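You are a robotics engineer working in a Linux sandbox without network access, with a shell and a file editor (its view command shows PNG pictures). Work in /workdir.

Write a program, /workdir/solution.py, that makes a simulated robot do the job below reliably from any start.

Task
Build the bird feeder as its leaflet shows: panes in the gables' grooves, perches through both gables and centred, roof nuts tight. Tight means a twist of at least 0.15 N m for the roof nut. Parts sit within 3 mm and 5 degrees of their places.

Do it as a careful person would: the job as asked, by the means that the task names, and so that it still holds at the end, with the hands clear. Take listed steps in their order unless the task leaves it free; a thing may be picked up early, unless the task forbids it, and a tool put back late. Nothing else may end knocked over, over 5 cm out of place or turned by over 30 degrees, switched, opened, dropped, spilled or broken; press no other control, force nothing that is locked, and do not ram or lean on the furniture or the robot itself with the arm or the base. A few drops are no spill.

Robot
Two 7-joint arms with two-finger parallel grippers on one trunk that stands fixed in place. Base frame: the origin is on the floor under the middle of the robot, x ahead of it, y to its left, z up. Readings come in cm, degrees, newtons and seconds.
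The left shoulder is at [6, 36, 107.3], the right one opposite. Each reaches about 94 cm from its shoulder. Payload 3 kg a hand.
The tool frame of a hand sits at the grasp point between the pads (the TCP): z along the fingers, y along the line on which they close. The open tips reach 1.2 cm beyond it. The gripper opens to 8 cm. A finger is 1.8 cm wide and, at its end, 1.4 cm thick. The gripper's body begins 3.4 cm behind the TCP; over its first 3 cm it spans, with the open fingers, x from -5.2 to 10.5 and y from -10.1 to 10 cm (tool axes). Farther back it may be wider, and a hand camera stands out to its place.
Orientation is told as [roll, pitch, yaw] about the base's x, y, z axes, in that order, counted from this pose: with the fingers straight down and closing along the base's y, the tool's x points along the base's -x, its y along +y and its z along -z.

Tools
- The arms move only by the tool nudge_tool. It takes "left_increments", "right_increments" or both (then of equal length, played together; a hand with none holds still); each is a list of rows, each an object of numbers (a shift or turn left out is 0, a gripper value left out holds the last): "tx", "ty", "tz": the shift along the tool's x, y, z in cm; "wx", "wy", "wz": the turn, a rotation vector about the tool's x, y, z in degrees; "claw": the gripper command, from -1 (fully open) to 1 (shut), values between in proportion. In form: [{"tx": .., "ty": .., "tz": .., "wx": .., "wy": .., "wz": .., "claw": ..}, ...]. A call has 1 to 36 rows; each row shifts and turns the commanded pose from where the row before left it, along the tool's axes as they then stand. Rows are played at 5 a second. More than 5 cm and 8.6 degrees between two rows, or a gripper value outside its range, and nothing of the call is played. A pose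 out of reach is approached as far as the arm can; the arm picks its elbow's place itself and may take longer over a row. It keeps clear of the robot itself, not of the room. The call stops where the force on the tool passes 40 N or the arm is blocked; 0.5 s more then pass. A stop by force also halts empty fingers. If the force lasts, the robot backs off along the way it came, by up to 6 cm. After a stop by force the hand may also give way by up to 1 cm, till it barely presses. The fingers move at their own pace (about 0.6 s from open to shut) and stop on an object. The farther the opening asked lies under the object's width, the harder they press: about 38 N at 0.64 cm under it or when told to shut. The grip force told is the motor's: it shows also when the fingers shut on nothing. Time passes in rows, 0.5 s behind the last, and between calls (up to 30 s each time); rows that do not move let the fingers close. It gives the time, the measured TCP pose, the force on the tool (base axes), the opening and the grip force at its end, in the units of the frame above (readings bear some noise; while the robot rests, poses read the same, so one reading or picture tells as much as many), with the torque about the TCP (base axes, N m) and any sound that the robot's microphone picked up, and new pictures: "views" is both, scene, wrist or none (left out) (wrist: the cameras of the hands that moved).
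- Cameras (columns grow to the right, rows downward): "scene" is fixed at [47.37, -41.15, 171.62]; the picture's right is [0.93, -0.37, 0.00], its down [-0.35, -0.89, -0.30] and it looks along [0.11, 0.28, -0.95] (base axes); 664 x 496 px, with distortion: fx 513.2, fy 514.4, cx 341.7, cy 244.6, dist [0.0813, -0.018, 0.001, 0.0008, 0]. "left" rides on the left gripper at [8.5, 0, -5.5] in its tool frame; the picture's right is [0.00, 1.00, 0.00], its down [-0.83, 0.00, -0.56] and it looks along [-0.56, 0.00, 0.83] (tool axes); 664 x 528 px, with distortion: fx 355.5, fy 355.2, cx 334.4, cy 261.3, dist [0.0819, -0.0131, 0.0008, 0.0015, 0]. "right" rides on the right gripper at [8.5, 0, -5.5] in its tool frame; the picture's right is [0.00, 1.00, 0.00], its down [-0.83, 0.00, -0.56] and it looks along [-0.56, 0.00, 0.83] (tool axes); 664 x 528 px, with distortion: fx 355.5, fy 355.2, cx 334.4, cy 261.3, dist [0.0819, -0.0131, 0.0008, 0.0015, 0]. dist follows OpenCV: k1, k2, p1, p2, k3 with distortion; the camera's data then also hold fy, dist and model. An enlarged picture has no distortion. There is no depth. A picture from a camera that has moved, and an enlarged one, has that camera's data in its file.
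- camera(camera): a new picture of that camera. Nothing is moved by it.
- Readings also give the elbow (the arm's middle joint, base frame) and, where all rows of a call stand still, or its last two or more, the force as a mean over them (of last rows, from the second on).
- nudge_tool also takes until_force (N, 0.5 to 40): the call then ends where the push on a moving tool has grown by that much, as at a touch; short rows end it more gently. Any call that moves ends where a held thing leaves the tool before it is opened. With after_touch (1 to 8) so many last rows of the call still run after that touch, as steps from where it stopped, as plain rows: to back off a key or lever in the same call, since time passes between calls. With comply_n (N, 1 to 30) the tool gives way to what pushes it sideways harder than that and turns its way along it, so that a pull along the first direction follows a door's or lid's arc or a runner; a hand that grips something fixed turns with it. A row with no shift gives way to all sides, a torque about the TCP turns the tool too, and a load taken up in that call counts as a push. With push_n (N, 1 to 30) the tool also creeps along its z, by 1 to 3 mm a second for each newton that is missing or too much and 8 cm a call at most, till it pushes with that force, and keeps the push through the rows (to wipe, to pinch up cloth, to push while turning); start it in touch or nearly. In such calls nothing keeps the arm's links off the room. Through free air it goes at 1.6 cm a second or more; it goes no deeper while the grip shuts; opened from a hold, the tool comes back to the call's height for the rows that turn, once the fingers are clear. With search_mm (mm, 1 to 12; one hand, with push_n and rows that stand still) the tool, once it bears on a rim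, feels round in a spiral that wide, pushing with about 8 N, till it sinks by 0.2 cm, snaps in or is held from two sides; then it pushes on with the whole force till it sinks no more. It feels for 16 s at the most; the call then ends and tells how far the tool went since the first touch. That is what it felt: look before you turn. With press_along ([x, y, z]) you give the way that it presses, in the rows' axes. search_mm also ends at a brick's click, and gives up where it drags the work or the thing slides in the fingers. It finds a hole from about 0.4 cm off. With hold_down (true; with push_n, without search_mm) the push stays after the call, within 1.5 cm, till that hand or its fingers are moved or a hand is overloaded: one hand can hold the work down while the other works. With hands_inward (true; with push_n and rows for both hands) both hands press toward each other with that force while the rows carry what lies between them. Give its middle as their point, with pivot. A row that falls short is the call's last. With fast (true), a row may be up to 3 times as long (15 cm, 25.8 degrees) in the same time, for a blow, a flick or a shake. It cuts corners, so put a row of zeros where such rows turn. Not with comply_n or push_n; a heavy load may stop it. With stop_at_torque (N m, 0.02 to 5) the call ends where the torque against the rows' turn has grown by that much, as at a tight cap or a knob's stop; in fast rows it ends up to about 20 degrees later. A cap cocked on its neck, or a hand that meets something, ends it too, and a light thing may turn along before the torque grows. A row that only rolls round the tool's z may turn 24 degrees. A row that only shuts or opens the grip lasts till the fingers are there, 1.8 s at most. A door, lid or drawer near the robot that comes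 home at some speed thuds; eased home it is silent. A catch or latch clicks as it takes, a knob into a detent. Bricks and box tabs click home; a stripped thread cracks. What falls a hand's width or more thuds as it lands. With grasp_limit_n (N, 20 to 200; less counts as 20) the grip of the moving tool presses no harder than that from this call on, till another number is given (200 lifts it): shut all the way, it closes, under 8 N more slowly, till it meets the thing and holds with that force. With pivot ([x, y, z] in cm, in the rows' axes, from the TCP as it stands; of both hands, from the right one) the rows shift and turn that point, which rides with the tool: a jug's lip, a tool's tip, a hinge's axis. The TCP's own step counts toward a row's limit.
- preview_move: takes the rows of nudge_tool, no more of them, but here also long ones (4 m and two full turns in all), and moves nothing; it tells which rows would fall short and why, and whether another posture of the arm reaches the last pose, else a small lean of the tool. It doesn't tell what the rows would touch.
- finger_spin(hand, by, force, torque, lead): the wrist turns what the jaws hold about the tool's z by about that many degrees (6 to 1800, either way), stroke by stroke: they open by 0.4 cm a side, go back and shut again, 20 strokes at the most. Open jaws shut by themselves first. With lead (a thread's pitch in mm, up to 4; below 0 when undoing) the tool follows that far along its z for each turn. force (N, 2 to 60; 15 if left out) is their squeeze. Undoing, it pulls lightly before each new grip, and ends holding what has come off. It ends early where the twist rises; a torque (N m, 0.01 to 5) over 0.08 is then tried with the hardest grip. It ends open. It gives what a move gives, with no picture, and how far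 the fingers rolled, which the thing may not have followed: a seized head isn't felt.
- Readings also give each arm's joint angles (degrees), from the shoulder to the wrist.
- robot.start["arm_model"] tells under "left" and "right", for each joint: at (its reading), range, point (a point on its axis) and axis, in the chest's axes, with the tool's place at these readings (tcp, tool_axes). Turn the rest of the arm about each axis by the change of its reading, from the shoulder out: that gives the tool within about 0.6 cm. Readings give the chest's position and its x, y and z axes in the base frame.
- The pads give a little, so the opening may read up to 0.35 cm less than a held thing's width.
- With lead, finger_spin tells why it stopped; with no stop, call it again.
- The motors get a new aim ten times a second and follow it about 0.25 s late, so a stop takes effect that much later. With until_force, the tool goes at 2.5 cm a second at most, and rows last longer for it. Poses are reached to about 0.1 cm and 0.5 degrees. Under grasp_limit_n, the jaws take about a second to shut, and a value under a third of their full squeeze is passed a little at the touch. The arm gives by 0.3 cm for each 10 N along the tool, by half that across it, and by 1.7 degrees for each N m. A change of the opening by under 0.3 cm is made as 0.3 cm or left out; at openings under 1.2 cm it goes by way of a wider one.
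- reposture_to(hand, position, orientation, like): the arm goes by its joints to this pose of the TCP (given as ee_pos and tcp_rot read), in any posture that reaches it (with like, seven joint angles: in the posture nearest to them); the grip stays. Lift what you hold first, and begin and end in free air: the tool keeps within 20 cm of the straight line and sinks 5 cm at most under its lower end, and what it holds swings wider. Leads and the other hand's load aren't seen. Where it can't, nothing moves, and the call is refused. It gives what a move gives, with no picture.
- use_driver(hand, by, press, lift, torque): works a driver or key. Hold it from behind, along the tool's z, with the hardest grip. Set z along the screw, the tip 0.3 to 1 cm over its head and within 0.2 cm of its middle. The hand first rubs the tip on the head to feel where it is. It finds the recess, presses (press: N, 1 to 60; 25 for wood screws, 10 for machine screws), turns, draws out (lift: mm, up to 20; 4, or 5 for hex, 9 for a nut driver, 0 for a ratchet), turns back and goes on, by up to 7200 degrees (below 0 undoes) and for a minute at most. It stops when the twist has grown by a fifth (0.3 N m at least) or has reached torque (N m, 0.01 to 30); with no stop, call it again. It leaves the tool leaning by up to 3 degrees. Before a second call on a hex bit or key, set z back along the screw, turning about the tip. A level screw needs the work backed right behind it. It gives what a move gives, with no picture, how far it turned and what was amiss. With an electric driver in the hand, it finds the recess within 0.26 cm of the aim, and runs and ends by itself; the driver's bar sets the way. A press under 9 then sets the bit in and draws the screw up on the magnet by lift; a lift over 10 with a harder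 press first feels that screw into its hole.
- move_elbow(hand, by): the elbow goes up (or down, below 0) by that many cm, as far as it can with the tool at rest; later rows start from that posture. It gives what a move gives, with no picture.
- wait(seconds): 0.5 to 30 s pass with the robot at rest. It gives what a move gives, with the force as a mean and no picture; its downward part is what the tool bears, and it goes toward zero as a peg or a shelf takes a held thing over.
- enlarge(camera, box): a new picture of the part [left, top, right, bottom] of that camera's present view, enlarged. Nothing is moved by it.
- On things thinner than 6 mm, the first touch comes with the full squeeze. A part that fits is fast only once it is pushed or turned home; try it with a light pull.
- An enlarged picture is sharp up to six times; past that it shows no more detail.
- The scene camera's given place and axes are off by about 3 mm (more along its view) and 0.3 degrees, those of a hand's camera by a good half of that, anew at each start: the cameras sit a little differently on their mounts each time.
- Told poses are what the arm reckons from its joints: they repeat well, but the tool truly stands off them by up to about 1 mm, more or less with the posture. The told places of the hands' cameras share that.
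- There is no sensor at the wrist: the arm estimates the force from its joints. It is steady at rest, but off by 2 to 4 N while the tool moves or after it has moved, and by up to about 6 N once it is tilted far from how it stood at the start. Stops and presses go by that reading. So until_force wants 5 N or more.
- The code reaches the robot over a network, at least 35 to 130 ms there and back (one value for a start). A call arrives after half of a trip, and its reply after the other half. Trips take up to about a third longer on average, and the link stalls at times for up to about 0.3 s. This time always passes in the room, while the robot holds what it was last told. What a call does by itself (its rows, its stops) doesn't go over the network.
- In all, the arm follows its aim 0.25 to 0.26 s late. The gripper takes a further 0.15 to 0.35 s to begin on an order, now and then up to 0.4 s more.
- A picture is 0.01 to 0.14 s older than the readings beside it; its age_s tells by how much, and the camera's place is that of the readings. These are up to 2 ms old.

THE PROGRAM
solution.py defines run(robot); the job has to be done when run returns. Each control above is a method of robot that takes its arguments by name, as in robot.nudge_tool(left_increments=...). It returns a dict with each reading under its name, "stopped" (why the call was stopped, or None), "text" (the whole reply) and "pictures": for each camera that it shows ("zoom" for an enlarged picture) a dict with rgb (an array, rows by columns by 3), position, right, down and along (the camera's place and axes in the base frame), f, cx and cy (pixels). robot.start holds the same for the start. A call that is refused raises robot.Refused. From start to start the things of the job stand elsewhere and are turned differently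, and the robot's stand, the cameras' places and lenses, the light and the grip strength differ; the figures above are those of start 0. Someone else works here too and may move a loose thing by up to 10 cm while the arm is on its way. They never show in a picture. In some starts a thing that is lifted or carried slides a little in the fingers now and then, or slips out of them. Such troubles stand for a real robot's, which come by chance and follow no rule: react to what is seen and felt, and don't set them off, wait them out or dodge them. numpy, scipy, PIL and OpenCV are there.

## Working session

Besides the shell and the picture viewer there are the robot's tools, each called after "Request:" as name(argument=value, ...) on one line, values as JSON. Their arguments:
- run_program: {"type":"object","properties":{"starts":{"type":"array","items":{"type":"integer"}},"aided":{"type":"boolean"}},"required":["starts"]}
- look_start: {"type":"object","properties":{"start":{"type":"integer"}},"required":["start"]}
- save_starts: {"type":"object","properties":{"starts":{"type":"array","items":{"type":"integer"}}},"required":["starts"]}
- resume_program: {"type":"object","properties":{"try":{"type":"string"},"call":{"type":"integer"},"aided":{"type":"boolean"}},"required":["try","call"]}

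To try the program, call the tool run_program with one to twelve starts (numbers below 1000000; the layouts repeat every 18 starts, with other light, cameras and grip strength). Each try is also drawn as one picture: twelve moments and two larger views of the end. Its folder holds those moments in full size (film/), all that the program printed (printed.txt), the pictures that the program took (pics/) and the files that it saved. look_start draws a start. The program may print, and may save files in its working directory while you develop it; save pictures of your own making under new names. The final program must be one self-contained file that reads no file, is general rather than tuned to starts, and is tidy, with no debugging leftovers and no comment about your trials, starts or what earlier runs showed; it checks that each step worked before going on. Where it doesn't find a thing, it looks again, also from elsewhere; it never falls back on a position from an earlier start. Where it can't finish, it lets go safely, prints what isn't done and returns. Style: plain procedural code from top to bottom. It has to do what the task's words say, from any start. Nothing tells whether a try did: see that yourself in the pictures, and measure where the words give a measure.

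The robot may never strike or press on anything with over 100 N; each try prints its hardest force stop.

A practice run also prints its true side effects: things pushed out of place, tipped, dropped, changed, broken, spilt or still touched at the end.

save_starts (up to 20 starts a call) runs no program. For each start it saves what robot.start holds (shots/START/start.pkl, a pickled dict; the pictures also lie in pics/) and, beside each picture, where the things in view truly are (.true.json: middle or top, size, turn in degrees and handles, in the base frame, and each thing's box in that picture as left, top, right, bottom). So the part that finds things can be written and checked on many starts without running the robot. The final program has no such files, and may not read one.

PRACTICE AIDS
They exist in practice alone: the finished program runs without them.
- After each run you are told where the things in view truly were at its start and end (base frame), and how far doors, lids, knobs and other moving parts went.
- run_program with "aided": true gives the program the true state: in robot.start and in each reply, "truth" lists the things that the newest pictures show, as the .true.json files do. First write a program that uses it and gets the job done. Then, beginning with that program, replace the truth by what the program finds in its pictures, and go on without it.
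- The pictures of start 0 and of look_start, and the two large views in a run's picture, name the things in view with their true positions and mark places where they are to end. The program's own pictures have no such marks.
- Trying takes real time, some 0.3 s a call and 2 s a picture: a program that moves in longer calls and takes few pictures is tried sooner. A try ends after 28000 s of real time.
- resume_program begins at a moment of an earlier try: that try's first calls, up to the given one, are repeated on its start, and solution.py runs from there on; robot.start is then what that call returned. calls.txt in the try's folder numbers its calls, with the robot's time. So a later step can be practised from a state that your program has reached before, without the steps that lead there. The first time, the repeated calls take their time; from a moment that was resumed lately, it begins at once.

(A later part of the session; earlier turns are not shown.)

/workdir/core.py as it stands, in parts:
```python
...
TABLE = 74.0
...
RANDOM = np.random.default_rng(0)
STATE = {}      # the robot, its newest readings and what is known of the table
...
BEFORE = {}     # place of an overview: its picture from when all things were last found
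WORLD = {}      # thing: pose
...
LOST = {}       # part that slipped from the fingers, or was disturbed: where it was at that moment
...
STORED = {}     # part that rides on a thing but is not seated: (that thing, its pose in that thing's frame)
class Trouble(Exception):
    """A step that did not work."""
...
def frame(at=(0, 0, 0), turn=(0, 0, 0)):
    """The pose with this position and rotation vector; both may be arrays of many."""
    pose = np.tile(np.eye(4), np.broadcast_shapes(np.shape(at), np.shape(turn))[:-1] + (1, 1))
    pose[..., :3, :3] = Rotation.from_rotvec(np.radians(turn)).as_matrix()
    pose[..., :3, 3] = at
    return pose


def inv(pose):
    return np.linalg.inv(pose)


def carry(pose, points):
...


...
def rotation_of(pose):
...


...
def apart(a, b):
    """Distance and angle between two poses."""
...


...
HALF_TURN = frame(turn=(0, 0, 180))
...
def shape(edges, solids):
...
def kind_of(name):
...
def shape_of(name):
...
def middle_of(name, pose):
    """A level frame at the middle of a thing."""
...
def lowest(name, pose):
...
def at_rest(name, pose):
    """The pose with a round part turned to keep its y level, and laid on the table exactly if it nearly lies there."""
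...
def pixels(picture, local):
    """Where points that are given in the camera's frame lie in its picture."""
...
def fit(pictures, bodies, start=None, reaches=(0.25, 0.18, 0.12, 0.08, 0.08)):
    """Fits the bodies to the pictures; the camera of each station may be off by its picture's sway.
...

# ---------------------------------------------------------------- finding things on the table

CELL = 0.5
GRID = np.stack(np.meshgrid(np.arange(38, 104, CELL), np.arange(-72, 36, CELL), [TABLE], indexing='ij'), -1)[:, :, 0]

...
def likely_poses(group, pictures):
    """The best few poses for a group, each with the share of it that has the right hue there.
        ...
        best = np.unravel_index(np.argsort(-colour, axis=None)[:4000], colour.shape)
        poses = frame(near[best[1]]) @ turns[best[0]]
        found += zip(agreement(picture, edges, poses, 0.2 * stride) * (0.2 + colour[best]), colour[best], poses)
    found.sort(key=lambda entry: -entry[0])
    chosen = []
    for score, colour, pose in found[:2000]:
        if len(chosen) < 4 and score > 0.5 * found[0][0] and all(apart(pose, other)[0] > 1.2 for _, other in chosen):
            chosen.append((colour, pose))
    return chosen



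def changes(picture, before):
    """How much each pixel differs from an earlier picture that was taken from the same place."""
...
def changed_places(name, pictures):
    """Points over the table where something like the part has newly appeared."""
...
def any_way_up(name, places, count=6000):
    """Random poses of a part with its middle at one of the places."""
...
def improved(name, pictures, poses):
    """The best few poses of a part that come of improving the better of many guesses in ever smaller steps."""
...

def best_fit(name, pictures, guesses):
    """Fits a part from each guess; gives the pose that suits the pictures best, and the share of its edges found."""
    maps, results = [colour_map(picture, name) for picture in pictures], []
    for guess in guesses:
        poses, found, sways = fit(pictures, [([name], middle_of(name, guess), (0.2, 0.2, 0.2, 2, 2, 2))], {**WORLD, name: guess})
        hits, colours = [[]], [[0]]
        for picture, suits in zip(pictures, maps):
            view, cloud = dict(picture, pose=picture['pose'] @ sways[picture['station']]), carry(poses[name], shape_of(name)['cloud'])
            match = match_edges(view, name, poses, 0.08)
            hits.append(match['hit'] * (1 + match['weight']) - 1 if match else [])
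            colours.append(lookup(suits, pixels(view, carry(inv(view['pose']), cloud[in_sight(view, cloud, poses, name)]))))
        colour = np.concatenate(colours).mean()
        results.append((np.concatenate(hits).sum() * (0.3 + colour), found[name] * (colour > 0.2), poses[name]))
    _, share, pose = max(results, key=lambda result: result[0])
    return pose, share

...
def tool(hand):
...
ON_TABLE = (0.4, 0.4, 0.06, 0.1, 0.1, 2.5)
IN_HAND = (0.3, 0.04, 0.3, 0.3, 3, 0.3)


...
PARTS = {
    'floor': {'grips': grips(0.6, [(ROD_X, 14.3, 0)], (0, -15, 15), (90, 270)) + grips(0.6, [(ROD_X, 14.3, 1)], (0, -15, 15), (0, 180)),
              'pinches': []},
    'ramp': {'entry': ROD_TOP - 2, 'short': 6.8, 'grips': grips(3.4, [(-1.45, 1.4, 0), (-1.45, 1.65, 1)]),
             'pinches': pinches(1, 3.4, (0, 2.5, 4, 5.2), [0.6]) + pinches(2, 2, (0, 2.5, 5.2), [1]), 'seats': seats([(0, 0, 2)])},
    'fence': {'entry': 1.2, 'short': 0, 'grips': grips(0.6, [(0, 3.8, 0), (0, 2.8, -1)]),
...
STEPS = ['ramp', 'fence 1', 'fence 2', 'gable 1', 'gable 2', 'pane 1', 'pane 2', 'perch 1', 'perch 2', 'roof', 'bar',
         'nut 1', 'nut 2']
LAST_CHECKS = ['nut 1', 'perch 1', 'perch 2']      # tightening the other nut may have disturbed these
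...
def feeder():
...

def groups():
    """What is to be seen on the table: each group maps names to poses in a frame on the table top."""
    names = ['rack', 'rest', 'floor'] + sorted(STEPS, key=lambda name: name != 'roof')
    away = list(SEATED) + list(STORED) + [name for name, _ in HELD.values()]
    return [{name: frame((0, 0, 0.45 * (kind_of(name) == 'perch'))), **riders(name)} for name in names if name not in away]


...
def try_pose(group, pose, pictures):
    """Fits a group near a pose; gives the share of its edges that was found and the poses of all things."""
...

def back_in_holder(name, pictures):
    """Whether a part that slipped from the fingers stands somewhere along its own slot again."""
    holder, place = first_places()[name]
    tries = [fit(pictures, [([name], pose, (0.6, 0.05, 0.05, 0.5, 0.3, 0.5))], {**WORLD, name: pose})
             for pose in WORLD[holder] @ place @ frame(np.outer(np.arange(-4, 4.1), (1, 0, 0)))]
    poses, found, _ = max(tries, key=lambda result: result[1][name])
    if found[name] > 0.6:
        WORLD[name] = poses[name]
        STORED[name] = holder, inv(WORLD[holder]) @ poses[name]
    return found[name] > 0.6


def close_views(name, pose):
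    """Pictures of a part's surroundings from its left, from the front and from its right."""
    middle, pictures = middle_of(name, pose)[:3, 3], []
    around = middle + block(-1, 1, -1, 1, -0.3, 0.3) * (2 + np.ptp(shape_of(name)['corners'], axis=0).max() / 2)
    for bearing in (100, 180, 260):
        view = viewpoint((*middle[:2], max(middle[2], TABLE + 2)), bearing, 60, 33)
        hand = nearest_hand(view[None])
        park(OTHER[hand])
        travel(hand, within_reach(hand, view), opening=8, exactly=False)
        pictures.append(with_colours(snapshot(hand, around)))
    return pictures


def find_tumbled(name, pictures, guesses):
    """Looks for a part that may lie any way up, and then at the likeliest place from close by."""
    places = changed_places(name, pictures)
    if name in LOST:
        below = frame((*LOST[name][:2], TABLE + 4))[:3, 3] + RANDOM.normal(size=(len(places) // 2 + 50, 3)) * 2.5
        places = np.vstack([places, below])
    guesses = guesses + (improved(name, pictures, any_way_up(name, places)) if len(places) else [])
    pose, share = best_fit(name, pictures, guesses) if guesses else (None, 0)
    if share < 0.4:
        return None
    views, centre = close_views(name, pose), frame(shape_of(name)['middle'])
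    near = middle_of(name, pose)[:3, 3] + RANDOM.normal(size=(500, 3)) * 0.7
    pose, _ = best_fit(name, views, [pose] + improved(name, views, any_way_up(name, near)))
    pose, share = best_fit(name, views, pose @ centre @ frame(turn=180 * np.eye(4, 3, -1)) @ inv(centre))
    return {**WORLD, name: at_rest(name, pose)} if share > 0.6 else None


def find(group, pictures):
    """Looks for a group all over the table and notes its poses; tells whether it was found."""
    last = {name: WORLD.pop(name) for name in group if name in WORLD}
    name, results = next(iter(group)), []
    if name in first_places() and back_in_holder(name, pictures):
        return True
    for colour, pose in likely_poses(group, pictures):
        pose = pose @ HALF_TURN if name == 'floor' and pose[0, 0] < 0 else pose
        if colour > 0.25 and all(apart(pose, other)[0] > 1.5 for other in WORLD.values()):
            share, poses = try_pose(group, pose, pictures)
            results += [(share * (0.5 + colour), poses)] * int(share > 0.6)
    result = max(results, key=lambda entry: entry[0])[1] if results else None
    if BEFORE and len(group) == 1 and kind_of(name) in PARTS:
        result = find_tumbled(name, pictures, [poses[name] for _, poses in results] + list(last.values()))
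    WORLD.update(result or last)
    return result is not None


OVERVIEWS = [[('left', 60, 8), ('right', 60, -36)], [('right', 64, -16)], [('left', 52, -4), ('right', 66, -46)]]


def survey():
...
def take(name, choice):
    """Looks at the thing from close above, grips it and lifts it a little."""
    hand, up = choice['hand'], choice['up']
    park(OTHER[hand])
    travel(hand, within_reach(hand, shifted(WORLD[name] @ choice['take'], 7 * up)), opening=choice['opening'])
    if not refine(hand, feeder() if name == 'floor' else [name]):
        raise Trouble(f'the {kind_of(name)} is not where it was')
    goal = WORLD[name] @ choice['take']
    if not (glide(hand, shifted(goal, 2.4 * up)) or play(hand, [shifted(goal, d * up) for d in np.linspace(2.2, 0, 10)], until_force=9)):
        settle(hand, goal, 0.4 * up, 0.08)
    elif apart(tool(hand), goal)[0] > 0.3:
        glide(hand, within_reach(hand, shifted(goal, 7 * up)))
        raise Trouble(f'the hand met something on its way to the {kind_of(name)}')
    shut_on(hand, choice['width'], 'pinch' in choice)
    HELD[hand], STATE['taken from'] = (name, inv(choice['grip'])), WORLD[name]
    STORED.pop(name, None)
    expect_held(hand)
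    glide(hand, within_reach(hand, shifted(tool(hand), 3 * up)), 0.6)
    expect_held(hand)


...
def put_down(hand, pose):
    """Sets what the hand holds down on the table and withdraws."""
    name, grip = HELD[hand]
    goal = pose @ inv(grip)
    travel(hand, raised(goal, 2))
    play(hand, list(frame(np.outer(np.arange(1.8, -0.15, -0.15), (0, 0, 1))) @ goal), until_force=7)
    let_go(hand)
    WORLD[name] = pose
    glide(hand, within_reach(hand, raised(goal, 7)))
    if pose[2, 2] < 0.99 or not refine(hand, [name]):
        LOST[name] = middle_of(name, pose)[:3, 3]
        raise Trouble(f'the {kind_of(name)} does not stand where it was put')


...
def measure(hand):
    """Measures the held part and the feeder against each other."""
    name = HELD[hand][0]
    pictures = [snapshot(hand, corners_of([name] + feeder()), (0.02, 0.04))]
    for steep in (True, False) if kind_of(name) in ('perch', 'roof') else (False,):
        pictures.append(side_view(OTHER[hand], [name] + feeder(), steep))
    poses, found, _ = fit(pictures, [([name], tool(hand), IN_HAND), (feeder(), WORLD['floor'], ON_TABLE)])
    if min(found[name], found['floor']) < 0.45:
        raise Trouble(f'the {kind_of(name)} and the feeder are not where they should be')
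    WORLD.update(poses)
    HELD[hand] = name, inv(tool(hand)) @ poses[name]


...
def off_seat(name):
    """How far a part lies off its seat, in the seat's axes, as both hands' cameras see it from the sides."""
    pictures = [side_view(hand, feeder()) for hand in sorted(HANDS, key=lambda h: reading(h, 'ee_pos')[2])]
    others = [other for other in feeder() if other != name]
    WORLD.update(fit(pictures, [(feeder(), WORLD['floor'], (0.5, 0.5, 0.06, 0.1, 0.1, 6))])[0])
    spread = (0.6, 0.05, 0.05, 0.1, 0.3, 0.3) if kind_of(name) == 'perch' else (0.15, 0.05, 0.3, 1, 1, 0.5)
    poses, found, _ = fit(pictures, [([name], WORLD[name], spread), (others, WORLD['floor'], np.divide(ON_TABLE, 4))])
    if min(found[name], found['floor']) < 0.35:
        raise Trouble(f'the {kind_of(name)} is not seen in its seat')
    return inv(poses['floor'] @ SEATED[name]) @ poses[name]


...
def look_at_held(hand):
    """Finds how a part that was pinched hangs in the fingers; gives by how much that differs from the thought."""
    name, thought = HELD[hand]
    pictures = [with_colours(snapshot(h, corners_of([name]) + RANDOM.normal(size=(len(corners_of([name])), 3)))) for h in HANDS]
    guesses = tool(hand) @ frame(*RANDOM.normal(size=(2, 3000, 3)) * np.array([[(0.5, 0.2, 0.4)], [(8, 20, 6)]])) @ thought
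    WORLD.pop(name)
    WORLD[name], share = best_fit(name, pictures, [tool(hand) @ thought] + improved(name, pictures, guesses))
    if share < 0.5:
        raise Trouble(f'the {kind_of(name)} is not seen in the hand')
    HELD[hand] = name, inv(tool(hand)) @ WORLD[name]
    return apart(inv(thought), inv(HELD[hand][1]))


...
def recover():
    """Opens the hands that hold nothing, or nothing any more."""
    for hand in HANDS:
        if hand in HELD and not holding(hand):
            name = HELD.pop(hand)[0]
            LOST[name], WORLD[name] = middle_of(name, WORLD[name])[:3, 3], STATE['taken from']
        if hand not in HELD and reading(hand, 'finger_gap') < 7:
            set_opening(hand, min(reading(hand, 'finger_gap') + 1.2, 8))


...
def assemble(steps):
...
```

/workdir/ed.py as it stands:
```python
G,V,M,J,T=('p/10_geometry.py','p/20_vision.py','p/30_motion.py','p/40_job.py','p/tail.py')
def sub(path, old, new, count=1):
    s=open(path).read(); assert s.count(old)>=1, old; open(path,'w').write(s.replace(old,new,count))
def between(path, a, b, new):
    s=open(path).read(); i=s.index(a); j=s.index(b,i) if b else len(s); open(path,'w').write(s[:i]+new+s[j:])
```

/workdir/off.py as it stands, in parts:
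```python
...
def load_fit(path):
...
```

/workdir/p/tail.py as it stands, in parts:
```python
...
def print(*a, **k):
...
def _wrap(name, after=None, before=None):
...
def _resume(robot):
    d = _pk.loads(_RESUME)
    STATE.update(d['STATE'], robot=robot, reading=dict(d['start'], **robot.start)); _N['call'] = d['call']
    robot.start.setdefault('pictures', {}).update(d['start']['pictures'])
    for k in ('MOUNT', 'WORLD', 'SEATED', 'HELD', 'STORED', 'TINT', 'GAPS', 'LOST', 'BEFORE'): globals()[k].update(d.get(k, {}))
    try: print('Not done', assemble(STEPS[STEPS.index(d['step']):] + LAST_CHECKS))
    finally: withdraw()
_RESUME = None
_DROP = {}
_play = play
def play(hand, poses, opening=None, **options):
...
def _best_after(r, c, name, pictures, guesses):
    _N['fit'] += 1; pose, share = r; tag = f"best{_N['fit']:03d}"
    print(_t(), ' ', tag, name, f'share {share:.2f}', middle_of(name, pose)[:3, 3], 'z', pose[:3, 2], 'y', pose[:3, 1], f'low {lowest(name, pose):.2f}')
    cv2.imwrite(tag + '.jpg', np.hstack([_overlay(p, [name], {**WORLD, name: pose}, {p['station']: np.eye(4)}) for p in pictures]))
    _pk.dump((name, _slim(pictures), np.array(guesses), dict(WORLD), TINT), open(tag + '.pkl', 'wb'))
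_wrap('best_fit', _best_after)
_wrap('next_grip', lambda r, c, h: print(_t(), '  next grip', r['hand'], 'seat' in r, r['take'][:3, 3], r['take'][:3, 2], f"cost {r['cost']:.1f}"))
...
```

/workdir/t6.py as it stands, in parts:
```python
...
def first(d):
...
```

View /workdir/runs/030_start80/fit008.jpg

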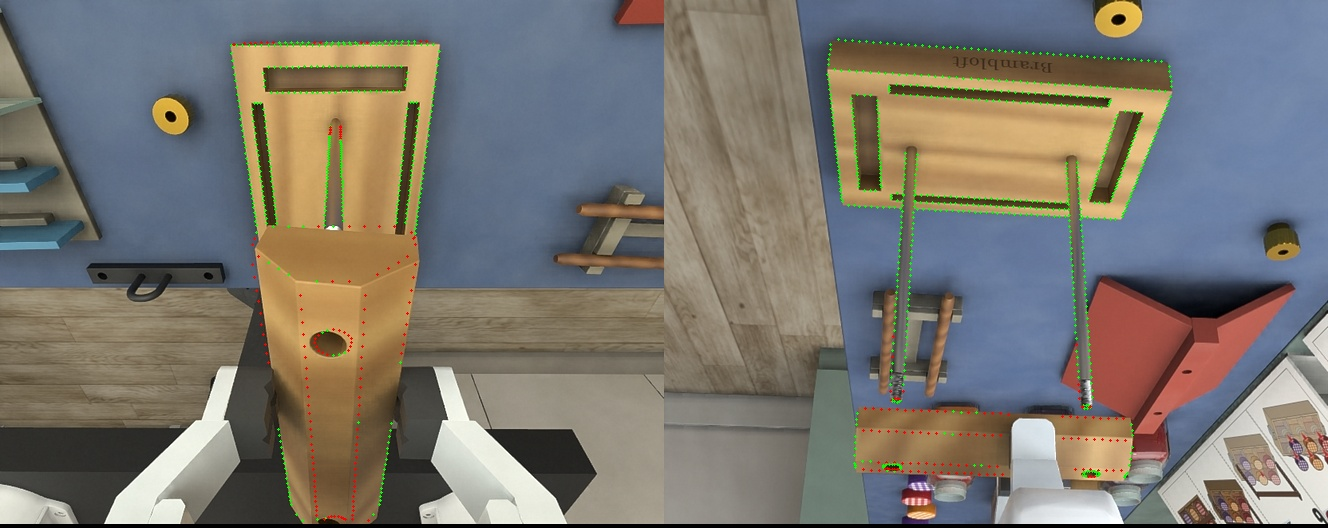

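View /workdir/runs/030_start88/fit102.jpg

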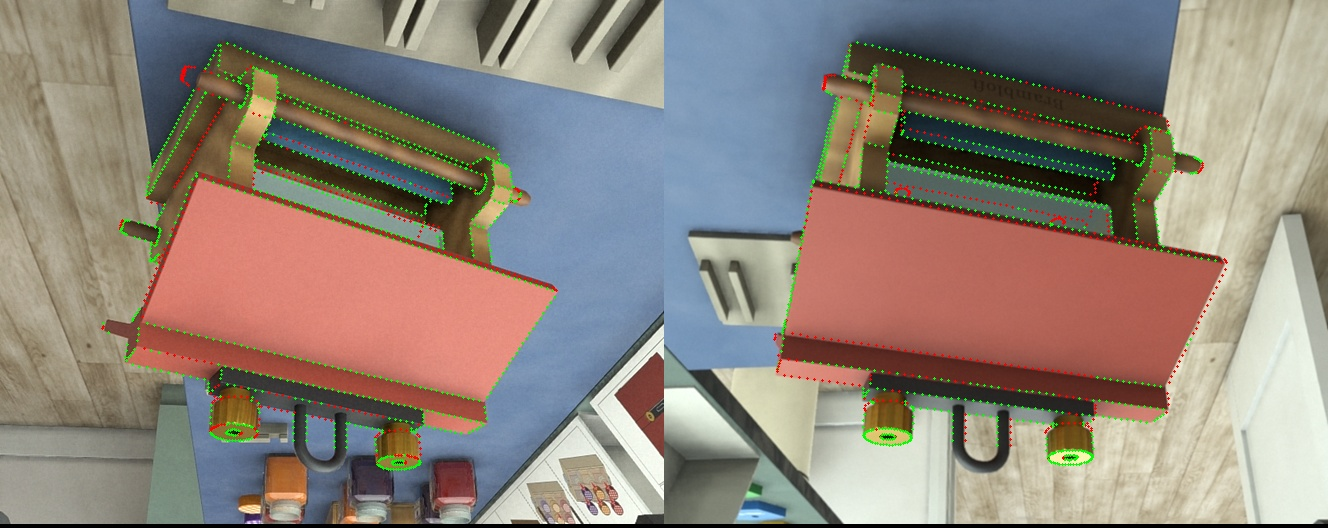

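```bash
cd /workdir && cat > t14.py <<'E'
from off import *
import time
for f in ('runs/030_start80/fit008.pkl','runs/030_start80/fit009.pkl','runs/030_start80/fit011.pkl'):
  pics,bodies,start=load_fit(f)
  for sp in (IN_HAND,(0.3,0.1,0.3,3,3,1.5),(0.3,0.1,0.3,3,3,1.5),(0.5,0.15,0.5,5,7,2),(0.5,0.15,0.5,5,7,2)):
    t=time.time();b=[(bodies[0][0],bodies[0][1],sp),bodies[1]]
    poses,found,_=fit(pics,b,start);n=b[0][0][0];d=inv(b[0][1])@poses[n]@inv(start[n])@b[0][1]
    print(sp,found,d[:3,3],rotation_of(d),f'{time.time()-t:.1f}')
pics,bodies,start=load_fit('runs/030_start88/fit102.pkl')
for sx in (0.1,0.1,0.3,0.6,0.6,0.6):
    b=[(bodies[0][0],bodies[0][1],(sx,)+tuple(bodies[0][2][1:])),bodies[1]]
    poses,found,_=fit(pics,b,start);n=b[0][0][0];d=inv(b[0][1])@poses[n]@inv(start[n])@b[0][1]
    print(sx,found[n],d[:3,3],rotation_of(d))
E
python t14.py; grep -h "fit.* | floor" runs/030_*/log.txt | awk '{for(i=1;i<=NF;i++) if($i ~ /^q0/ || $i ~ /^q1/){print $4, $i; break}}' | sort | awk '{a[$1]=a[$1]" "substr($2,3)} END{for(k in a) print k, a[k]}'
```

```text
(0.3, 0.04, 0.3, 0.3, 3, 0.3) {'ramp': np.float64(0.3799392097264438), 'floor': np.float64(0.9532520325203252)} [0.01 0.02 0.12] [-0.22  0.12  0.5 ] 1.3
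(0.3, 0.1, 0.3, 3, 3, 1.5) {'ramp': np.float64(0.9148936170212766), 'floor': np.float64(0.9564336372847011)} [-0.01 -0.11  0.05] [-7.33 -0.    0.61] 1.2
(0.3, 0.1, 0.3, 3, 3, 1.5) {'ramp': np.float64(0.9148936170212766), 'floor': np.float64(0.955420466058764)} [-0.01 -0.11  0.05] [-7.34 -0.    0.61] 1.3
(0.5, 0.15, 0.5, 5, 7, 2) {'ramp': np.float64(0.9121212121212121), 'floor': np.float64(0.9564777327935222)} [-0.01 -0.12  0.05] [-7.42 -0.    0.62] 1.2
(0.5, 0.15, 0.5, 5, 7, 2) {'ramp': np.float64(0.9121212121212121), 'floor': np.float64(0.9564777327935222)} [-0.01 -0.12  0.05] [-7.42 -0.    0.62] 1.2
(0.3, 0.04, 0.3, 0.3, 3, 0.3) {'ramp': np.float64(0.42592592592592593), 'floor': np.float64(0.9685598377281948)} [ 0.02 -0.    0.14] [-0.23 -0.04  0.39] 1.1
(0.3, 0.1, 0.3, 3, 3, 1.5) {'ramp': np.float64(0.9351851851851852), 'floor': np.float64(0.9665653495440729)} [ 0.03 -0.13  0.06] [-7.18 -0.11  0.48] 1.3
(0.3, 0.1, 0.3, 3, 3, 1.5) {'ramp': np.float64(0.9351851851851852), 'floor': np.float64(0.9675785207700102)} [ 0.03 -0.13  0.06] [-7.18 -0.11  0.48] 1.2
(0.5, 0.15, 0.5, 5, 7, 2) {'ramp': np.float64(0.9351851851851852), 'floor': np.float64(0.9685916919959473)} [ 0.03 -0.14  0.06] [-7.26 -0.11  0.49] 1.3
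(0.5, 0.15, 0.5, 5, 7, 2) {'ramp': np.float64(0.9351851851851852), 'floor': np.float64(0.9675785207700102)} [ 0.03 -0.14  0.06] [-7.26 -0.11  0.49] 1.0
(0.3, 0.04, 0.3, 0.3, 3, 0.3) {'ramp': np.float64(0.5232198142414861), 'floor': np.float64(0.9656912209889001)} [ 0.02 -0.03 -0.05] [-0.55 -1.13 -0.3 ] 1.2
(0.3, 0.1, 0.3, 3, 3, 1.5) {'ramp': np.float64(0.9331306990881459), 'floor': np.float64(0.9666666666666667)} [ 0.03 -0.1  -0.09] [-4.88 -1.32 -0.04] 1.3
(0.3, 0.1, 0.3, 3, 3, 1.5) {'ramp': np.float64(0.9300911854103343), 'floor': np.float64(0.9666666666666667)} [ 0.03 -0.1  -0.09] [-4.88 -1.32 -0.03] 1.3
(0.5, 0.15, 0.5, 5, 7, 2) {'ramp': np.float64(0.9331306990881459), 'floor': np.float64(0.9666666666666667)} [ 0.03 -0.1  -0.09] [-4.94 -1.32 -0.03] 1.3
(0.5, 0.15, 0.5, 5, 7, 2) {'ramp': np.float64(0.9331306990881459), 'floor': np.float64(0.9666666666666667)} [ 0.03 -0.1  -0.09] [-4.94 -1.32 -0.03] 1.3
0.1 0.8367346938775511 [0.06 0.01 0.01] [-0.    0.01  0.02]
0.1 0.8503401360544217 [0.06 0.01 0.01] [-0.    0.02  0.02]
0.3 0.6776859504132231 [ 0.7   0.01 -0.01] [ 0.   -0.08  0.02]
0.6 0.6829268292682927 [0.8  0.01 0.01] [ 0.   -0.    0.05]
0.6 0.6829268292682927 [0.79 0.01 0.01] [ 0.   -0.01  0.05]
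0.6 0.6829268292682927 [0.8  0.01 0.01] [ 0.   -0.    0.05]
ramp  .35 .37 .45 .55 .87 .91 .92 .92 .93 .93 .96
gable  .73 .78 .78 .80 .83 .85 .89 .89 .89 .91 .91 .91 .91 .92 .92 .92 .93 .95
fence  .95 .96 .97 .98 .98 .98 .99 .99 .99 .99 .99 .99 .99 .00 .00 .00
nut  .76 .78 .79 .80 .80 .81 .81 .82 .82 .83 .83 .84 .84 .84 .86 .86 .86 .86 .86 .88
perch  .66 .66 .70 .70 .74 .74 .75 .76 .78 .81 .83 .84 .86 .86 .86 .87 .87 .88 .90 .90 .90 .91 .92 .92 .93 .94 .95 .95 .97
roof  .70 .73 .75 .75 .76 .77 .77 .79 .79 .79
pane  .66 .67 .68 .73 .75 .76 .76 .77 .80 .83 .83 .84 .84 .85 .86 .86 .87
bar  .84 .90 .91 .94 .94 .97 .97 .98
```

```bash
cd /workdir && grep -n "fit.* fence" runs/030_start72/log.txt | head -5 | cut -c1-120; cat > t15.py <<'E'
from off import *
import sys
pics,bodies,start=load_fit(sys.argv[1])
out=[]
for p in pics:
    n=bodies[0][0][0]
    s=pixels(p,carry(inv(p['pose'])@start[n],shape_of(n)['corners']))
    a,b=np.maximum(s.min(0)-15,0).astype(int),(s.max(0)+15).astype(int)
    im=p['rgb'][a[1]:b[1],a[0]:b[0],::-1];k=min(700/im.shape[1],600/im.shape[0])
    im=cv2.resize(im,None,fx=k,fy=k,interpolation=cv2.INTER_CUBIC);o=np.zeros((600,700,3),np.uint8);o[:im.shape[0],:im.shape[1]]=im[:600,:700];out.append(o)
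cv2.imwrite('pics/v.png',np.hstack(out))
E
n=$(grep "fit.* fence 1.*| floor" runs/030_start72/log.txt | head -1 | grep -o "fit[0-9]*" | tr -d fit); python t15.py runs/030_start72/fit$(printf %03d $n).pkl
```

```text
54:[306s c105]   fit13 fence 1 q1.00 d[-0.01  0.05 -0.02] [ 0.   -0.    0.07] sway 0.01/0.00
56:[330s c116]   fit14 fence 1 q0.96 d[-0.04 -0.01 -0.07] [-0.21  0.42  0.1 ] | floor q0.98 d[ 0.06 -0.01 -0.  ] [-0.01 
59:[350s c125]   fit16 fence 1 q0.99 d[ 0.03 -0.01 -0.01] [-0.38  0.   -0.14] | floor q0.95 d[-0.01  0.03 -0.  ] [-0. -0
69:[414s c148]   fit19 fence 2 q1.00 d[-0.04  0.04 -0.02] [-0.  -0.   0.1] sway 0.01/0.00
71:[435s c157]   fit20 fence 2 q1.00 d[ 0.    0.   -0.01] [-0.28  0.08  0.15] | floor q0.96 d[ 0.01  0.02 -0.01] [-0.04 
```

View /workdir/pics/v.png

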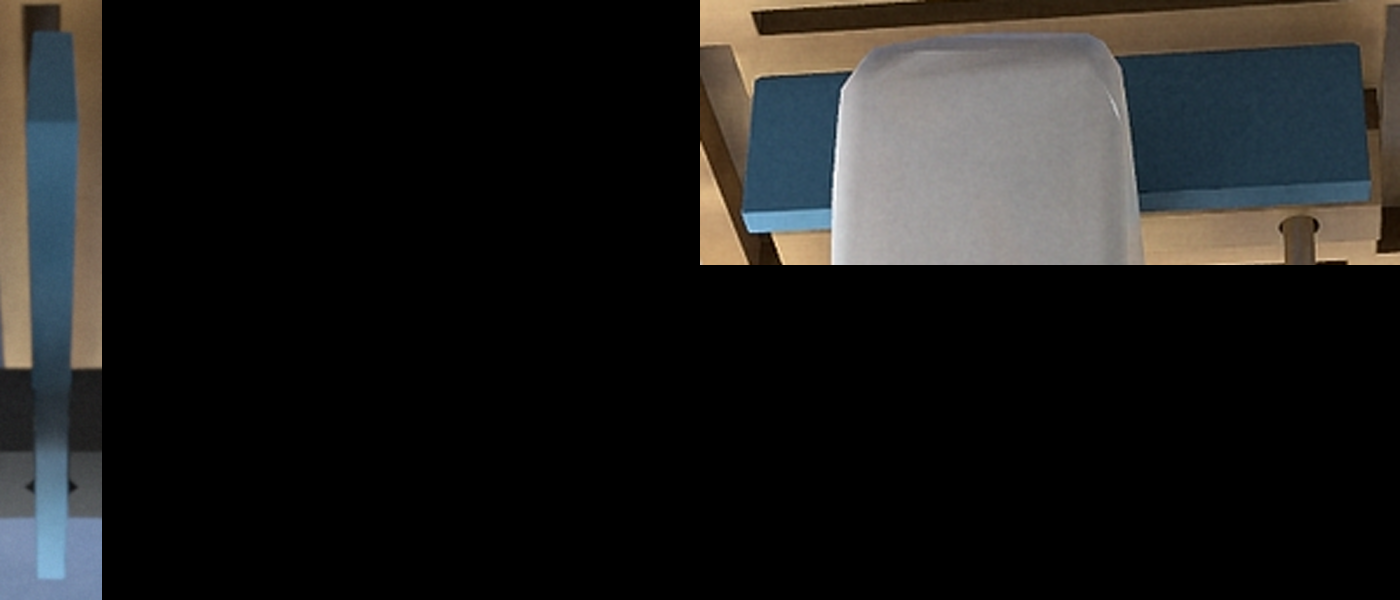

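```bash
cd /workdir && cp -r p src/p_0420 && python - <<'E'
from ed import *
sub(V,'''

# ---------------------------------------------------------------- finding things on the table
''','''

def surest_fit(pictures, name, pivot, spreads, others):
    """Fits a part beside a body of other things, with ever wider spreads while many of its edges stay unfound."""
    best = None
    for spread in spreads:
        result = fit(pictures, [([name], pivot, spread), others])
        best = result if best is None or result[1][name] > best[1][name] + 0.03 else best
        if best[1][name] > 0.9:
            break
    return best


# ---------------------------------------------------------------- finding things on the table
''')
sub(V,"    return chosen\n\n\n\ndef","    return chosen\n\n\ndef")
sub(J,"IN_HAND = (0.3, 0.04, 0.3, 0.3, 3, 0.3)\n","""IN_HAND = [(0.3, 0.04, 0.3, 0.3, 3, 0.3), (0.6, 0.12, 0.6, 4, 8, 1.5)]
IN_SEAT = [(0.15, 0.05, 0.3, 1, 1, 0.5)]
IN_EARS = [(along, 0.05, 0.05, 0.1, 0.3, 0.3) for along in (0.08, 0.3, 0.8)]
""")
sub(J,"fit(pictures, [([name], tool(hand), IN_HAND), (feeder(), WORLD['floor'], ON_TABLE)])","surest_fit(pictures, name, tool(hand), IN_HAND, (feeder(), WORLD['floor'], ON_TABLE))")
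sub(J,"""    spread = (0.6, 0.05, 0.05, 0.1, 0.3, 0.3) if kind_of(name) == 'perch' else (0.15, 0.05, 0.3, 1, 1, 0.5)
    poses, found, _ = fit(pictures, [([name], WORLD[name], spread), (others, WORLD['floor'], np.divide(ON_TABLE, 4))])
""","""    spreads = IN_EARS if kind_of(name) == 'perch' else IN_SEAT
    poses, found, _ = surest_fit(pictures, name, WORLD[name], spreads, (others, WORLD['floor'], np.divide(ON_TABLE, 4)))
""")
sub(J,"""    pose, share = best_fit(name, views, pose @ centre @ frame(turn=180 * np.eye(4, 3, -1)) @ inv(centre))
""","""    flips = pose @ centre @ frame(turn=180 * np.eye(4, 3, -1)) @ inv(centre)
    pose, share = best_fit(name, views, [flip for flip in flips if kind_of(name) != 'fence' or flip[2, 2] > -0.5])
""")
sub(T,"    try: print('Not done', assemble(STEPS[STEPS.index(d['step']):] + LAST_CHECKS))","    try: print('Not done', assemble((STEPS[STEPS.index(d['step']):] + LAST_CHECKS)[:_COUNT]))")
sub(T,"_RESUME = None\n","_RESUME = None\n_COUNT = 99\n")
E
cat > xd.py <<'E'
_DROP = {'fence 1': 0.6, 'fence 2': 0.85, 'gable 1': 0.55, 'gable 2': 0.8, 'pane 1': 0.5, 'pane 2': 0.8}
_COUNT = 6
E
python mk.py runs/030_start72/state_fence1.pkl xd.py
```

```text
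resume at call 86 fence 1
1774 lines
```

Request:
resume_program(try="030_start72", call=86)

```text
start 72: the program ran to its end; ended at 665 s after 173 calls; force stops 0; side effects: none; picture: runs/031_start72/film.png
truly, at the start (base frame, cm): feeder floor middle [70.9, -15.2, 82.3], turned -81.0 degrees; gable middle [71.0, 6.6, 80.6], turned -10.0 degrees; seed fence middle [52.5, 9.7, 76.2], turned -100.0 degrees; window pane middle [61.1, 8.2, 78.1], turned -100.0 degrees; perch middle [54.4, -39.7, 75.6], turned -90.0 degrees; gable middle [76.9, 5.6, 80.6], turned -10.0 degrees; seed fence middle [56.7, 9.0, 76.2], turned -100.0 degrees; window pane middle [65.6, 7.5, 78.1], turned -100.0 degrees; perch middle [58.6, -39.7, 75.6], turned -90.0 degrees; seed ramp middle [64.4, -38.2, 75.0], turned -80.0 degrees; roof middle [76.4, -40.2, 76.6], turned -91.0 degrees; hanger bar middle [60.9, -18.6, 76.0], turned -85.0 degrees; roof nut middle [51.1, -21.2, 74.9], turned 27.0 degrees; roof nut middle [56.5, -25.8, 74.9], turned 74.0 degrees; dowel rest middle [56.5, -39.7, 74.8], turned -90.0 degrees; board rack middle [64.7, 7.6, 75.5], turned -100.0 degrees
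truly, at the end (base frame, cm): feeder floor middle [58.1, -12.0, 82.3], turned 0.0 degrees; gable middle [71.0, 6.6, 80.6], turned -10.0 degrees; seed fence middle [57.2, -0.3, 74.6], turned -29.0 degrees; window pane middle [61.1, 8.2, 78.1], turned -100.0 degrees; perch middle [54.4, -39.7, 75.6], turned -90.0 degrees; gable middle [76.9, 5.6, 80.6], turned -10.0 degrees; seed fence middle [56.7, 9.0, 76.2], turned -100.0 degrees; window pane middle [65.6, 7.5, 78.1], turned -100.0 degrees; perch middle [58.6, -39.7, 75.6], turned -90.0 degrees; seed ramp middle [58.0, -12.0, 77.0], turned -180.0 degrees; roof middle [76.4, -40.2, 76.6], turned -91.0 degrees; hanger bar middle [75.1, -27.1, 76.0], turned -180.0 degrees; roof nut middle [62.9, -26.0, 74.9], turned 99.0 degrees; roof nut middle [75.0, -12.0, 74.9], turned -61.0 degrees; apricot jam jar middle [58.5, -58.0, 77.3], turned -86.0 degrees; strawberry jam jar middle [58.5, -66.7, 77.3], turned -96.0 degrees
[325s c115] ! DROP fence 1 row 16 of 36 at [56.21, -7.28, 95.62]
[326s c116]   ! off goal left [ 58.13 -16.53  81.  ] [-0. -0. -0.] 0.0 by [17.41 35.6 ] joints [ 66.  30. -29.  99.  16.  56.  -5.] pred [ 65. -45.  45.]
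the left hand was stopped on its way; trying again
[337s c123] FIND fence 1 [52.56  9.67] -> (array([52.19,  7.29]), 80)
the fence is not where it was; trying again
the fence is not where it was; trying again
the fence is not where it was; trying again
the fence is not where it was; trying again
the fence is not where it was; trying again
the fence is not where it was; trying again
the fence is not where it was; trying again
Not done ['fence 1', 'fence 2', 'gable 1', 'gable 2', 'pane 1', 'pane 2']
cpu 63 end [665s c259]
```

```bash
cd /workdir && python - <<'E'
from ed import *
between(J,"def back_in_holder","def close_views","")
between(J,"def find_tumbled","OVERVIEWS =",'''def find_tumbled(name, pictures, guesses):
    """Looks for a part that may lie any way up, and then at the likeliest places from close by."""
    places, centre, visited = changed_places(name, pictures), frame(shape_of(name)['middle']), []
    if name in LOST:
        below = frame((*LOST[name][:2], TABLE + 4))[:3, 3] + RANDOM.normal(size=(len(places) // 2 + 50, 3)) * 2.5
        places = np.vstack([places, below])
    guesses = guesses + (improved(name, pictures, any_way_up(name, places)) if len(places) else [])
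    for pose, share in ranked_fits(name, pictures, guesses):
        middle = middle_of(name, pose)[:3, 3]
        if share > 0.4 and len(visited) < 3 and all(np.linalg.norm(middle - other) > 3 for other in visited):
            visited.append(middle)
            views, near = close_views(name, pose), middle + RANDOM.normal(size=(500, 3)) * 0.7
            pose, _ = ranked_fits(name, views, [pose] + improved(name, views, any_way_up(name, near)))[0]
            flips = pose @ centre @ frame(turn=180 * np.eye(4, 3, -1)) @ inv(centre)
            pose, share = ranked_fits(name, views, [flip for flip in flips if kind_of(name) != 'fence' or flip[2, 2] > -0.5])[0]
            if share > 0.62:
                return {**WORLD, name: at_rest(name, pose)}
    return None


def find(group, pictures):
    """Looks for a group all over the table and notes its poses; tells whether it was found."""
    last = {name: WORLD.pop(name) for name in group if name in WORLD}
    name, results = next(iter(group)), []
    for colour, pose in likely_poses(group, pictures):
        pose = pose @ HALF_TURN if name == 'floor' and pose[0, 0] < 0 else pose
        if colour > 0.25 and all(apart(pose, other)[0] > 1.5 for other in WORLD.values()):
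            share, poses = try_pose(group, pose, pictures)
            results += [(share * (0.5 + colour), poses)] * int(share > 0.6)
    result = max(results, key=lambda entry: entry[0])[1] if results else None
    if BEFORE and len(group) == 1 and kind_of(name) in PARTS:
        along = [pose @ frame((x, 0, 0)) for pose in last.values() for x in (0, -1, 1, -2, 2, -3, 3)]
        result = find_tumbled(name, pictures, [poses[name] for _, poses in results] + along)
    WORLD.update(result or last)
    return result is not None


''')
sub(V,'''def best_fit(name, pictures, guesses):
    """Fits a part from each guess; gives the pose that suits the pictures best, and the share of its edges found."""''',
'''def ranked_fits(name, pictures, guesses):
    """Fits a part from each guess; gives the poses with the shares of its edges found, the most fitting first."""''')
sub(V,'''    _, share, pose = max(results, key=lambda result: result[0])
    return pose, share''','''    return [(pose, share) for _, share, pose in sorted(results, key=lambda result: -result[0])]''')
sub(J,"best_fit(name, pictures, [tool(hand) @ thought] + improved(name, pictures, guesses))","ranked_fits(name, pictures, [tool(hand) @ thought] + improved(name, pictures, guesses))[0]")
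sub(J,'''        raise Trouble(f'the {kind_of(name)} is not where it was')
    goal = WORLD[name] @ choice['take']''','''        lose(name)
        raise Trouble(f'the {kind_of(name)} is not where it was')
    goal = WORLD[name] @ choice['take']''')
sub(J,'''        LOST[name] = middle_of(name, pose)[:3, 3]
''','''        lose(name)
''')
sub(J,'''            LOST[name], WORLD[name] = middle_of(name, WORLD[name])[:3, 3], STATE['taken from']
''','''            lose(name)
            WORLD[name] = STATE['taken from']
''')
sub(J,'''def groups():''','''def lose(name):
    """Notes that a thing is to be looked for, first of all near its last place."""
    LOST[name] = middle_of(name, WORLD[name])[:3, 3]
    STORED.pop(name, None)


def groups():''')
sub(T,"pose, share = r; tag","pose, share = r[0]; tag")
sub(T,"_wrap('best_fit'","_wrap('ranked_fits'")
sub(T,"f'low {lowest(name, pose):.2f}')","f'low {lowest(name, pose):.2f}', 'others', np.array([s for _, s in r[1:]]))")
E
python mk.py runs/030_start72/state_fence1.pkl xd.py
```

```text
resume at call 86 fence 1
1770 lines
```

Request:
resume_program(try="030_start72", call=86)

```text
start 72: the program ran to its end; ended at 678 s after 138 calls; force stops 2, the hardest at 55 N; side effects: bf fence0 is still touched; picture: runs/032_start72/film.png
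truly, at the start (base frame, cm): feeder floor middle [70.9, -15.2, 82.3], turned -81.0 degrees; gable middle [71.0, 6.6, 80.6], turned -10.0 degrees; seed fence middle [52.5, 9.7, 76.2], turned -100.0 degrees; window pane middle [61.1, 8.2, 78.1], turned -100.0 degrees; perch middle [54.4, -39.7, 75.6], turned -90.0 degrees; gable middle [76.9, 5.6, 80.6], turned -10.0 degrees; seed fence middle [56.7, 9.0, 76.2], turned -100.0 degrees; window pane middle [65.6, 7.5, 78.1], turned -100.0 degrees; perch middle [58.6, -39.7, 75.6], turned -90.0 degrees; seed ramp middle [64.4, -38.2, 75.0], turned -80.0 degrees; roof middle [76.4, -40.2, 76.6], turned -91.0 degrees; hanger bar middle [60.9, -18.6, 76.0], turned -85.0 degrees; roof nut middle [51.1, -21.2, 74.9], turned 27.0 degrees; roof nut middle [56.5, -25.8, 74.9], turned 74.0 degrees; dowel rest middle [56.5, -39.7, 74.8], turned -90.0 degrees; board rack middle [64.7, 7.6, 75.5], turned -100.0 degrees
truly, at the end (base frame, cm): feeder floor middle [61.1, -10.5, 82.3], turned -4.0 degrees; gable middle [71.1, 7.4, 80.6], turned -10.0 degrees; seed fence middle [47.9, 33.4, 104.8], turned -31.0 degrees; window pane middle [62.1, 14.1, 78.1], turned -100.0 degrees; perch middle [54.4, -39.7, 75.6], turned -90.0 degrees; gable middle [77.0, 6.3, 80.6], turned -10.0 degrees; seed fence middle [57.2, 11.8, 76.2], turned -100.0 degrees; window pane middle [65.7, 8.3, 78.1], turned -100.0 degrees; perch middle [58.6, -39.7, 75.6], turned -90.0 degrees; seed ramp middle [61.1, -10.5, 77.0], turned 176.0 degrees; roof middle [76.4, -40.2, 76.6], turned -91.0 degrees; hanger bar middle [75.1, -27.1, 76.0], turned -180.0 degrees; roof nut middle [63.0, -26.0, 74.9], turned 97.0 degrees; roof nut middle [56.5, -25.8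, 74.9], turned 74.0 degrees; apricot jam jar middle [58.5, -58.0, 77.3], turned -86.0 degrees; strawberry jam jar middle [58.5, -66.7, 77.3], turned -96.0 degrees
! off goal left [ 59.   -32.15  81.53] [-45.  -0.  -0.] -90.0 by [3.18 0.18] joints [ 25.  75.  43.  61.  -8.  23. -55.] pred [ 70. -50. -87.]
the left hand was stopped on its way; trying again
[563s c192]   ! stopped in row 28 (left hand): the arm was blocked (hand on so  ([59.06, -32.16, 84.63], 3.11, 'fence 1')
[563s c192]   ! off goal left [ 59.   -32.15  81.53] [-45.  -0.  -0.] -90.0 by [3.1  0.36] joints [ 25.  75.  43.  61.  -6.  23. -56.] pred [ 70. -50. -87.]
the left hand was stopped on its way; trying again
[583s c198]   ! stopped in row 28 (left hand): the arm was blocked (hand on so  ([59.02, -32.21, 84.58], 3.11, 'fence 1')
[583s c198]   ! off goal left [ 59.   -32.15  81.53] [-45.  -0.  -0.] -90.0 by [3.05 0.22] joints [ 26.  74.  42.  61.  -6.  23. -55.] pred [ 70. -50. -87.]
the left hand was stopped on its way; trying again
[603s c204]   ! stopped in row 28 (left hand): the arm was blocked (hand on so  ([59.03, -32.26, 84.55], 3.11, 'fence 1')
[603s c204]   ! off goal left [ 59.   -32.15  81.53] [-45.  -0.  -0.] -90.0 by [3.02 0.26] joints [ 26.  74.  42.  61.  -5.  23. -56.] pred [ 70. -50. -87.]
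the left hand was stopped on its way; trying again
[622s c210]   ! stopped in row 28 (left hand): the arm was blocked (hand on so  ([59.18, -32.25, 84.5], 3.11, 'fence 1')
[622s c210]   ! off goal left [ 59.   -32.15  81.53] [-45.  -0.  -0.] -90.0 by [2.98 0.2 ] joints [ 27.  74.  41.  60.  -3.  23. -57.] pred [ 70. -50. -87.]
the left hand was stopped on its way; trying again
[642s c216]   ! stopped in row 28 (left hand): the arm was blocked (hand on so  ([59.06, -32.16, 84.27], 3.11, 'fence 1')
[642s c216]   ! off goal left [ 59.   -32.15  81.53] [-45.  -0.  -0.] -90.0 by [2.74 0.18] joints [ 27.  74.  40.  61.  -2.  23. -58.] pred [ 70. -50. -87.]
the left hand was stopped on its way; trying again
[662s c222]   ! stopped in row 28 (left hand): the arm was blocked; the comman  ([59.01, -32.19, 83.97], 3.11, 'fence 1')
[662s c222]   ! off goal left [ 59.   -32.15  81.53] [-45.  -0.  -0.] -90.0 by [2.44 0.28] joints [ 28.  74.  39.  60.  -0.  23. -59.] pred [ 70. -50. -87.]
Not done ['fence 1', 'fence 2', 'gable 1', 'gable 2', 'pane 1', 'pane 2']
[670s c223]   ! stopped in row 36 (left hand): the force on the tool passed it  ([52.9, 14.62, 84.28], 3.11, 'fence 1')
[670s c223]   ! off goal left [52.64 14.53 78.25] [-15. -89.  -0.] -99.0 by [6.04 0.63] joints [  15.   29.   15.  150. -161.   90.   82.] pred [ 38. -35.  92.]
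cpu 89 end [678s c224]
```

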